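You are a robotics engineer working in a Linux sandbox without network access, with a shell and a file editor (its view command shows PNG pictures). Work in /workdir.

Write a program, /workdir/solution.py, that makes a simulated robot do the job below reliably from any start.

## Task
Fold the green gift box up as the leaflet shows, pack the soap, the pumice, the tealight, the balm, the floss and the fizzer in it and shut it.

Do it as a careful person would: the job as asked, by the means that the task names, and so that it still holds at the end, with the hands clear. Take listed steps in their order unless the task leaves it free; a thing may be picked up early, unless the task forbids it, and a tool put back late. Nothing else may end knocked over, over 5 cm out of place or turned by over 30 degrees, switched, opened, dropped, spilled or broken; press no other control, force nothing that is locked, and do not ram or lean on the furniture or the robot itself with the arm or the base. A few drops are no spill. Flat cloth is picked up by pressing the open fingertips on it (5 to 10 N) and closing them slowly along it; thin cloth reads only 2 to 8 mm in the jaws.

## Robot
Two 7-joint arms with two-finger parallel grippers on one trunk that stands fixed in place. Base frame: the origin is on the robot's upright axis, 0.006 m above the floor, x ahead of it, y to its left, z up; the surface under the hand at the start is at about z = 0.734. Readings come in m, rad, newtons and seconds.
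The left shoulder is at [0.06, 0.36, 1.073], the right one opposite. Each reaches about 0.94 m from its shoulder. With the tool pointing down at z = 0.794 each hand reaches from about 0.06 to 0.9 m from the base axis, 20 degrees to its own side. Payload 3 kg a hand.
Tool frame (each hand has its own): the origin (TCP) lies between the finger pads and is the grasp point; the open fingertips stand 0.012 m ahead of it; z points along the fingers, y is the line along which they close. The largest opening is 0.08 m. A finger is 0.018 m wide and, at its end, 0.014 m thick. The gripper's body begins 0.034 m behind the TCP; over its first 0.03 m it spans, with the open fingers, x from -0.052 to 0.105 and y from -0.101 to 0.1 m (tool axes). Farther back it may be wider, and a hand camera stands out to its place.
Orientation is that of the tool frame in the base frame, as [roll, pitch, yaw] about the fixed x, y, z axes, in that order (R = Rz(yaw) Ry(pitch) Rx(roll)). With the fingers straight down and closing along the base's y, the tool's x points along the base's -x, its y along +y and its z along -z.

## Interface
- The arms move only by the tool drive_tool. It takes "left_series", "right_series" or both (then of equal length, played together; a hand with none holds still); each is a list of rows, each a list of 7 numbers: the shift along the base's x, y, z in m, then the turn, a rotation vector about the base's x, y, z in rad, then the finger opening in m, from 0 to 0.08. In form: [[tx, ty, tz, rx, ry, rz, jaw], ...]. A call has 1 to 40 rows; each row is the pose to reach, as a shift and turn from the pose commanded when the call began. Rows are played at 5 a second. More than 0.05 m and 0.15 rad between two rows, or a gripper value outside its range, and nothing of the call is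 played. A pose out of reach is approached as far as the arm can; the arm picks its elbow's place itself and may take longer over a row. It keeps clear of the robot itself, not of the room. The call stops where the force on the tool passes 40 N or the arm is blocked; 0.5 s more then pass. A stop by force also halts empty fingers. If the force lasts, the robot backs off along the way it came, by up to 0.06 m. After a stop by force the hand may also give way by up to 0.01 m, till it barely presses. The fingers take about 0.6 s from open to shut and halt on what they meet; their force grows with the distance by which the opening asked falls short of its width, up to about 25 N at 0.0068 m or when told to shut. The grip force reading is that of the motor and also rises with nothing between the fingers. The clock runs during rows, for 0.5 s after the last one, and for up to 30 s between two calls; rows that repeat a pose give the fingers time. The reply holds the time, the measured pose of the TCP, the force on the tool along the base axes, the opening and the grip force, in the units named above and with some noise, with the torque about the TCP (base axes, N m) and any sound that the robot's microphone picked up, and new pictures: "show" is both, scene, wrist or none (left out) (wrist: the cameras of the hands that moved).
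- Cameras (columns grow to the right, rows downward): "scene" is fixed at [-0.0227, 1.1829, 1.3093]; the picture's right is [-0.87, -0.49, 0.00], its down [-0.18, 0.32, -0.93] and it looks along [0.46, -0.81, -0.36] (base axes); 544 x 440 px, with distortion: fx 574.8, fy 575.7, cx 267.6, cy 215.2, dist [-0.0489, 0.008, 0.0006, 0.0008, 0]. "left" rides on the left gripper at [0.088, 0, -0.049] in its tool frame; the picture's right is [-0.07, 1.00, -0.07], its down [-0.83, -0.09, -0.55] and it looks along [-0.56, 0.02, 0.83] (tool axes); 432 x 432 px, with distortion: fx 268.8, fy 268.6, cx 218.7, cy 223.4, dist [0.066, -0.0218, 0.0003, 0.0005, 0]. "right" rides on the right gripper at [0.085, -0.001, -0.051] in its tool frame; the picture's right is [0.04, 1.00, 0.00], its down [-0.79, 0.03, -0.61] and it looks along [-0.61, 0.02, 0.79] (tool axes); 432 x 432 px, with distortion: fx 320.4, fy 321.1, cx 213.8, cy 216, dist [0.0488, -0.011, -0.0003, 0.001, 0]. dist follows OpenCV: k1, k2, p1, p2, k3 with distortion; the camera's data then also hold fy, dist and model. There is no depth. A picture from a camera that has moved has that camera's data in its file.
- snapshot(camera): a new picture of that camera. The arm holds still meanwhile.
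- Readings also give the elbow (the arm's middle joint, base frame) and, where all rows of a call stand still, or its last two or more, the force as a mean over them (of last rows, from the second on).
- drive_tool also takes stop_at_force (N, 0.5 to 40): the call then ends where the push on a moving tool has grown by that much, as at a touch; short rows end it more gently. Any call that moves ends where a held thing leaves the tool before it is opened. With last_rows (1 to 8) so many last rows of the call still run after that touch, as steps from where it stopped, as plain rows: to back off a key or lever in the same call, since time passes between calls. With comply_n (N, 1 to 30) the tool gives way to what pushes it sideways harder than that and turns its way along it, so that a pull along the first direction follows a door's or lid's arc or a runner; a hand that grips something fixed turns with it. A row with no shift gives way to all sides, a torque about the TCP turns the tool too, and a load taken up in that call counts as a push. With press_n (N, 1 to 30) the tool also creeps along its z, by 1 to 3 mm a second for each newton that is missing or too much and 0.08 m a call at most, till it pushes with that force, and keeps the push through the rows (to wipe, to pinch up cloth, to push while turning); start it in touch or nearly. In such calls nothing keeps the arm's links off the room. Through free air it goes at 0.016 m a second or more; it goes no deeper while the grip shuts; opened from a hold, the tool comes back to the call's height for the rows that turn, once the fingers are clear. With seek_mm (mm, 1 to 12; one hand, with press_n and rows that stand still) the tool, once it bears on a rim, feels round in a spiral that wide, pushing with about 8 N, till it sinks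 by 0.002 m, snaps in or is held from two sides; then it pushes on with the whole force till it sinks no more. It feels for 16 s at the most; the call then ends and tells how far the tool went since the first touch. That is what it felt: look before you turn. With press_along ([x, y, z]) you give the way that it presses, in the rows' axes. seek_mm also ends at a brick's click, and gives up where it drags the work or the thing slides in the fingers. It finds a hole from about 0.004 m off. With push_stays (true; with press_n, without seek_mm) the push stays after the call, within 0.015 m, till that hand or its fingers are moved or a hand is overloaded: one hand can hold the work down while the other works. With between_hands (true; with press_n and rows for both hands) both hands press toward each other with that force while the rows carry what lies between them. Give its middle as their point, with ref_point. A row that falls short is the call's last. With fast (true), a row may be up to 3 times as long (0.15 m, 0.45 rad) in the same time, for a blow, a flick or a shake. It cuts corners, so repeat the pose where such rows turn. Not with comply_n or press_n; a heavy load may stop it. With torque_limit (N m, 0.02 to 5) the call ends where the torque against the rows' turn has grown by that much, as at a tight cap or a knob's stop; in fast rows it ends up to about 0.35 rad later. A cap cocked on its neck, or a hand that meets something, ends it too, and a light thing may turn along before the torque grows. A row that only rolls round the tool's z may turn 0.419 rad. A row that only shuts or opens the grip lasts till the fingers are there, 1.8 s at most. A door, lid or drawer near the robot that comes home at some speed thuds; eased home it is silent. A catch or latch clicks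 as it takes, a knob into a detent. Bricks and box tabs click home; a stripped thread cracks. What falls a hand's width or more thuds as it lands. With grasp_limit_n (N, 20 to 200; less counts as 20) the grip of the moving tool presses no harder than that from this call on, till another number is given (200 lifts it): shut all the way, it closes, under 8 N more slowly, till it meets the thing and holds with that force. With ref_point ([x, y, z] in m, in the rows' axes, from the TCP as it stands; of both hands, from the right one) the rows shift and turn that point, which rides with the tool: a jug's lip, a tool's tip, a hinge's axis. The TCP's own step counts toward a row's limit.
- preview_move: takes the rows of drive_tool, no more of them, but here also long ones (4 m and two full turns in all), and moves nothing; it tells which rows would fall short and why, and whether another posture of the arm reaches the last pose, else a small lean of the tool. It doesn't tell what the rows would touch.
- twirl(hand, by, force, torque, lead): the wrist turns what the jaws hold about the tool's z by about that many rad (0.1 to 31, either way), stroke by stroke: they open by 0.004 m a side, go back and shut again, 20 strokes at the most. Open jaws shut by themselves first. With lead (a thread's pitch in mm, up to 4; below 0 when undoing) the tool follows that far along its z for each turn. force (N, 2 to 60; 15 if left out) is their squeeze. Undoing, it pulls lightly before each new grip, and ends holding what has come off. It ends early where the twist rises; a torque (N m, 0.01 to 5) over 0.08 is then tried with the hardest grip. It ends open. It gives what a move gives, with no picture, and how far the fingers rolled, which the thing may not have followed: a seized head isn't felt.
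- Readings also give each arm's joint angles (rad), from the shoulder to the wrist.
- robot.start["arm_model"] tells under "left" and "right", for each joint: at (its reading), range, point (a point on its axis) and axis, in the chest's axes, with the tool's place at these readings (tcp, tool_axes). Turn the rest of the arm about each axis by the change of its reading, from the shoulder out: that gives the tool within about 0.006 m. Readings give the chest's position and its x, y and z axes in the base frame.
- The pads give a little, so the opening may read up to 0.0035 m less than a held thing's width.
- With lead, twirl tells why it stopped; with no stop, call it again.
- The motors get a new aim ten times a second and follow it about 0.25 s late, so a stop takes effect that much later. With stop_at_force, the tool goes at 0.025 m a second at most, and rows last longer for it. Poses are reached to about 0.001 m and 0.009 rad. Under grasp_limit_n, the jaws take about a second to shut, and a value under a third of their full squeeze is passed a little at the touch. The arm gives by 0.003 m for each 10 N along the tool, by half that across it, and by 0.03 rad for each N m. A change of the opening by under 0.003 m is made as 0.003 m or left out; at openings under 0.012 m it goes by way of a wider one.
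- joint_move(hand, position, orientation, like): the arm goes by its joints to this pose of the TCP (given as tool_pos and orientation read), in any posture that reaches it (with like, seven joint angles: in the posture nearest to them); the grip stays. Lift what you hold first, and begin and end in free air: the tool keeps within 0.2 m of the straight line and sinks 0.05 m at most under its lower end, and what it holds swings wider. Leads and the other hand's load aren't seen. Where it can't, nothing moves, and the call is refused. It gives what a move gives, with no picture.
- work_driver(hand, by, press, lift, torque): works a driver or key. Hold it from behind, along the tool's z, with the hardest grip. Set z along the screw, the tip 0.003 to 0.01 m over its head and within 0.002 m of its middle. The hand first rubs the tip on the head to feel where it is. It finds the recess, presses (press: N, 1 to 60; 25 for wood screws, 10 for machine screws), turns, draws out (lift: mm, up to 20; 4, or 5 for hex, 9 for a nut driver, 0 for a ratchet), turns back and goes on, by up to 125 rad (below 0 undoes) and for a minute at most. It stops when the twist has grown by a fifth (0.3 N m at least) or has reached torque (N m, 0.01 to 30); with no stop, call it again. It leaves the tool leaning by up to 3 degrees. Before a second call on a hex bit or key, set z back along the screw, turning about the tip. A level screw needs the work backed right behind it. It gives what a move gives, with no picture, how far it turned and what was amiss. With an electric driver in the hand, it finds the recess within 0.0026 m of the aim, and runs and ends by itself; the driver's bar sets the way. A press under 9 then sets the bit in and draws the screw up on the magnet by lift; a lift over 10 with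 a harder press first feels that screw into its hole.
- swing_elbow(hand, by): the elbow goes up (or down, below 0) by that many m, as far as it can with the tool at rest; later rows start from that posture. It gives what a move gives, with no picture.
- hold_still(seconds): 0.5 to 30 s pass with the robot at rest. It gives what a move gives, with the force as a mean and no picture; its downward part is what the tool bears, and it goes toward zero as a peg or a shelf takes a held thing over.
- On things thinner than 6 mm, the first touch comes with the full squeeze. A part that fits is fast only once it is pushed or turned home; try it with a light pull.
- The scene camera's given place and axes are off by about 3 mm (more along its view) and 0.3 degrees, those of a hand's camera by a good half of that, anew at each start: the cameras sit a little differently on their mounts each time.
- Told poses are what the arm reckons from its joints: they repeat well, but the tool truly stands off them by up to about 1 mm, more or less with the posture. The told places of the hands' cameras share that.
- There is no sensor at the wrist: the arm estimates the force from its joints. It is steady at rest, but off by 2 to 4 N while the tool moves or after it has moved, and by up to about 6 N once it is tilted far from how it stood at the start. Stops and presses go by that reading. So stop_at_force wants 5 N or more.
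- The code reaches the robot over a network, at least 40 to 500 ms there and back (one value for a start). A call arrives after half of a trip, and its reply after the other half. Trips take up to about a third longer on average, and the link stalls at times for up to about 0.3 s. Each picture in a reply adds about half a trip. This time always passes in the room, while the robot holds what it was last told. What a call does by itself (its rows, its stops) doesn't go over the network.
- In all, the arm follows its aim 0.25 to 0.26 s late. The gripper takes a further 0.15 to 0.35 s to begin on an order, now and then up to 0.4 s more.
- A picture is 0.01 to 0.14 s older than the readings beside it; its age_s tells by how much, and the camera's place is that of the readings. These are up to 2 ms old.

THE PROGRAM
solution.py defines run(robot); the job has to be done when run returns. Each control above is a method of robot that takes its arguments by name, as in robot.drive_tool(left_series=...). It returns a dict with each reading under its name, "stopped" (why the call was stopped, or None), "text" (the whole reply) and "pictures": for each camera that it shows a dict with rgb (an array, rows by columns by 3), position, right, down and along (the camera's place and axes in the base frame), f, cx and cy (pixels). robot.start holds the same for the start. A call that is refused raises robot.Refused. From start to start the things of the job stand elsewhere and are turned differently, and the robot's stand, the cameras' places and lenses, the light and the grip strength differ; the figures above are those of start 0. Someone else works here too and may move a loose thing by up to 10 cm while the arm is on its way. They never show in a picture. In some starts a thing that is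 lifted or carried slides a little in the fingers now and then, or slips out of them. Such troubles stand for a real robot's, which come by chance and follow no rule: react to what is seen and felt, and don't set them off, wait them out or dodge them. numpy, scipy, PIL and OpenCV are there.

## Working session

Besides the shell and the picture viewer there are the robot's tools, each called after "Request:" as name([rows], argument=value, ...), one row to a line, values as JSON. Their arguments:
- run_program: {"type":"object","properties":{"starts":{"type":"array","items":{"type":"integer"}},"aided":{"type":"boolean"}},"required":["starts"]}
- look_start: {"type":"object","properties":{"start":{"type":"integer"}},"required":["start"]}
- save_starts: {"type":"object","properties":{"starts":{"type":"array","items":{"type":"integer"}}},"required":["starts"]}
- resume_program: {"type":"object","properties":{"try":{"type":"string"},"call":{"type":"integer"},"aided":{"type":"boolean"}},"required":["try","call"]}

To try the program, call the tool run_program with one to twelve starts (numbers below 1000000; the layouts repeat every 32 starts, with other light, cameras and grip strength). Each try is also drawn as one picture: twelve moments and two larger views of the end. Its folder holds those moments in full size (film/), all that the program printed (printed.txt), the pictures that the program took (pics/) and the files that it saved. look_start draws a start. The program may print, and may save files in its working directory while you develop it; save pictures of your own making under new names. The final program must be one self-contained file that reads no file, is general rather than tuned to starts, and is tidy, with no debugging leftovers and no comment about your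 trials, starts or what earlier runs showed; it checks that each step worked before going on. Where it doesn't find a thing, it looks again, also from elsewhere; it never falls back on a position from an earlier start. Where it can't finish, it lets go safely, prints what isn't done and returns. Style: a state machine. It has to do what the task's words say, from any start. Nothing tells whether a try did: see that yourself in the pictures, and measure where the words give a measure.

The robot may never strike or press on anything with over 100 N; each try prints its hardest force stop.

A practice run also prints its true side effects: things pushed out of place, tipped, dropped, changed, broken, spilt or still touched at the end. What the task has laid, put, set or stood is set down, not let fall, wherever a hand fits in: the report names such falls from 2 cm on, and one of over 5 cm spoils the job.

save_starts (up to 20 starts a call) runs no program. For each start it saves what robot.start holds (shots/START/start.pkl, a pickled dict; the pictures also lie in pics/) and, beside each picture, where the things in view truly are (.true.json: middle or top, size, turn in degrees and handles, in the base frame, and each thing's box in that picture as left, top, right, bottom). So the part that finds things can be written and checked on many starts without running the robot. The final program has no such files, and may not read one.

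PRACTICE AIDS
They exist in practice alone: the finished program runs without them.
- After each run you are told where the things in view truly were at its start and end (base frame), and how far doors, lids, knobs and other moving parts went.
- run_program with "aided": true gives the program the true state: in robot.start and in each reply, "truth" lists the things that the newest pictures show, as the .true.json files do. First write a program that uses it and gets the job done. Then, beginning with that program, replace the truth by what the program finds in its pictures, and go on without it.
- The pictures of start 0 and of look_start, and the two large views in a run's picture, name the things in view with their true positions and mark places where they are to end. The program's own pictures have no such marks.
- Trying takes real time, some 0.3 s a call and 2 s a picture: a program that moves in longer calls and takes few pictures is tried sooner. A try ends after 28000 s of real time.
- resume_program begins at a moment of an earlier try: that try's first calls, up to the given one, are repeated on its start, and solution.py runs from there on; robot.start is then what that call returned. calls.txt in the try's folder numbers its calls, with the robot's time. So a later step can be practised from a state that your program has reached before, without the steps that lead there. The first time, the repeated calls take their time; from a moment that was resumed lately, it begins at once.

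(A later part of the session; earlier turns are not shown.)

View /tmp/m.png

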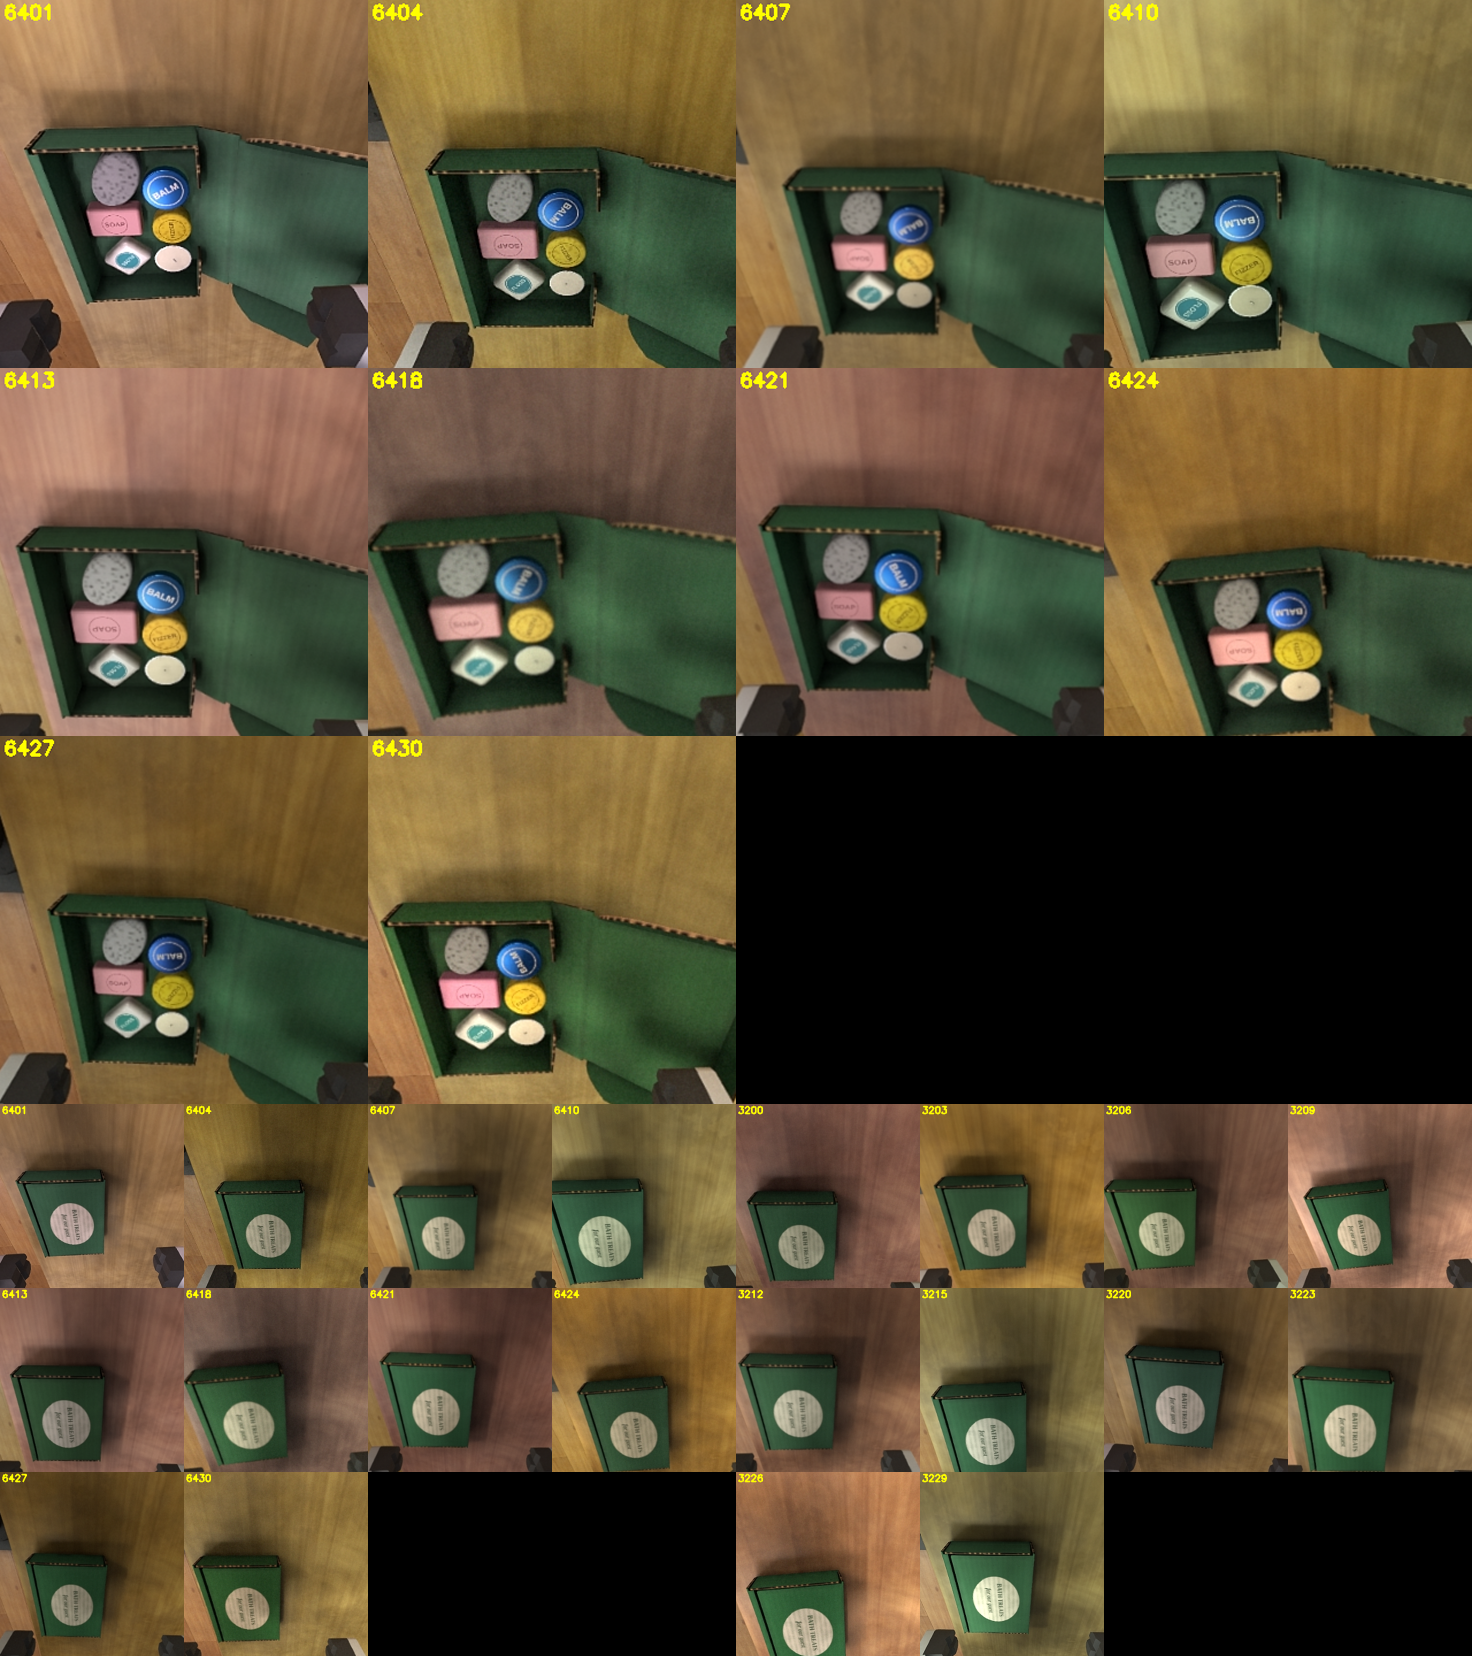

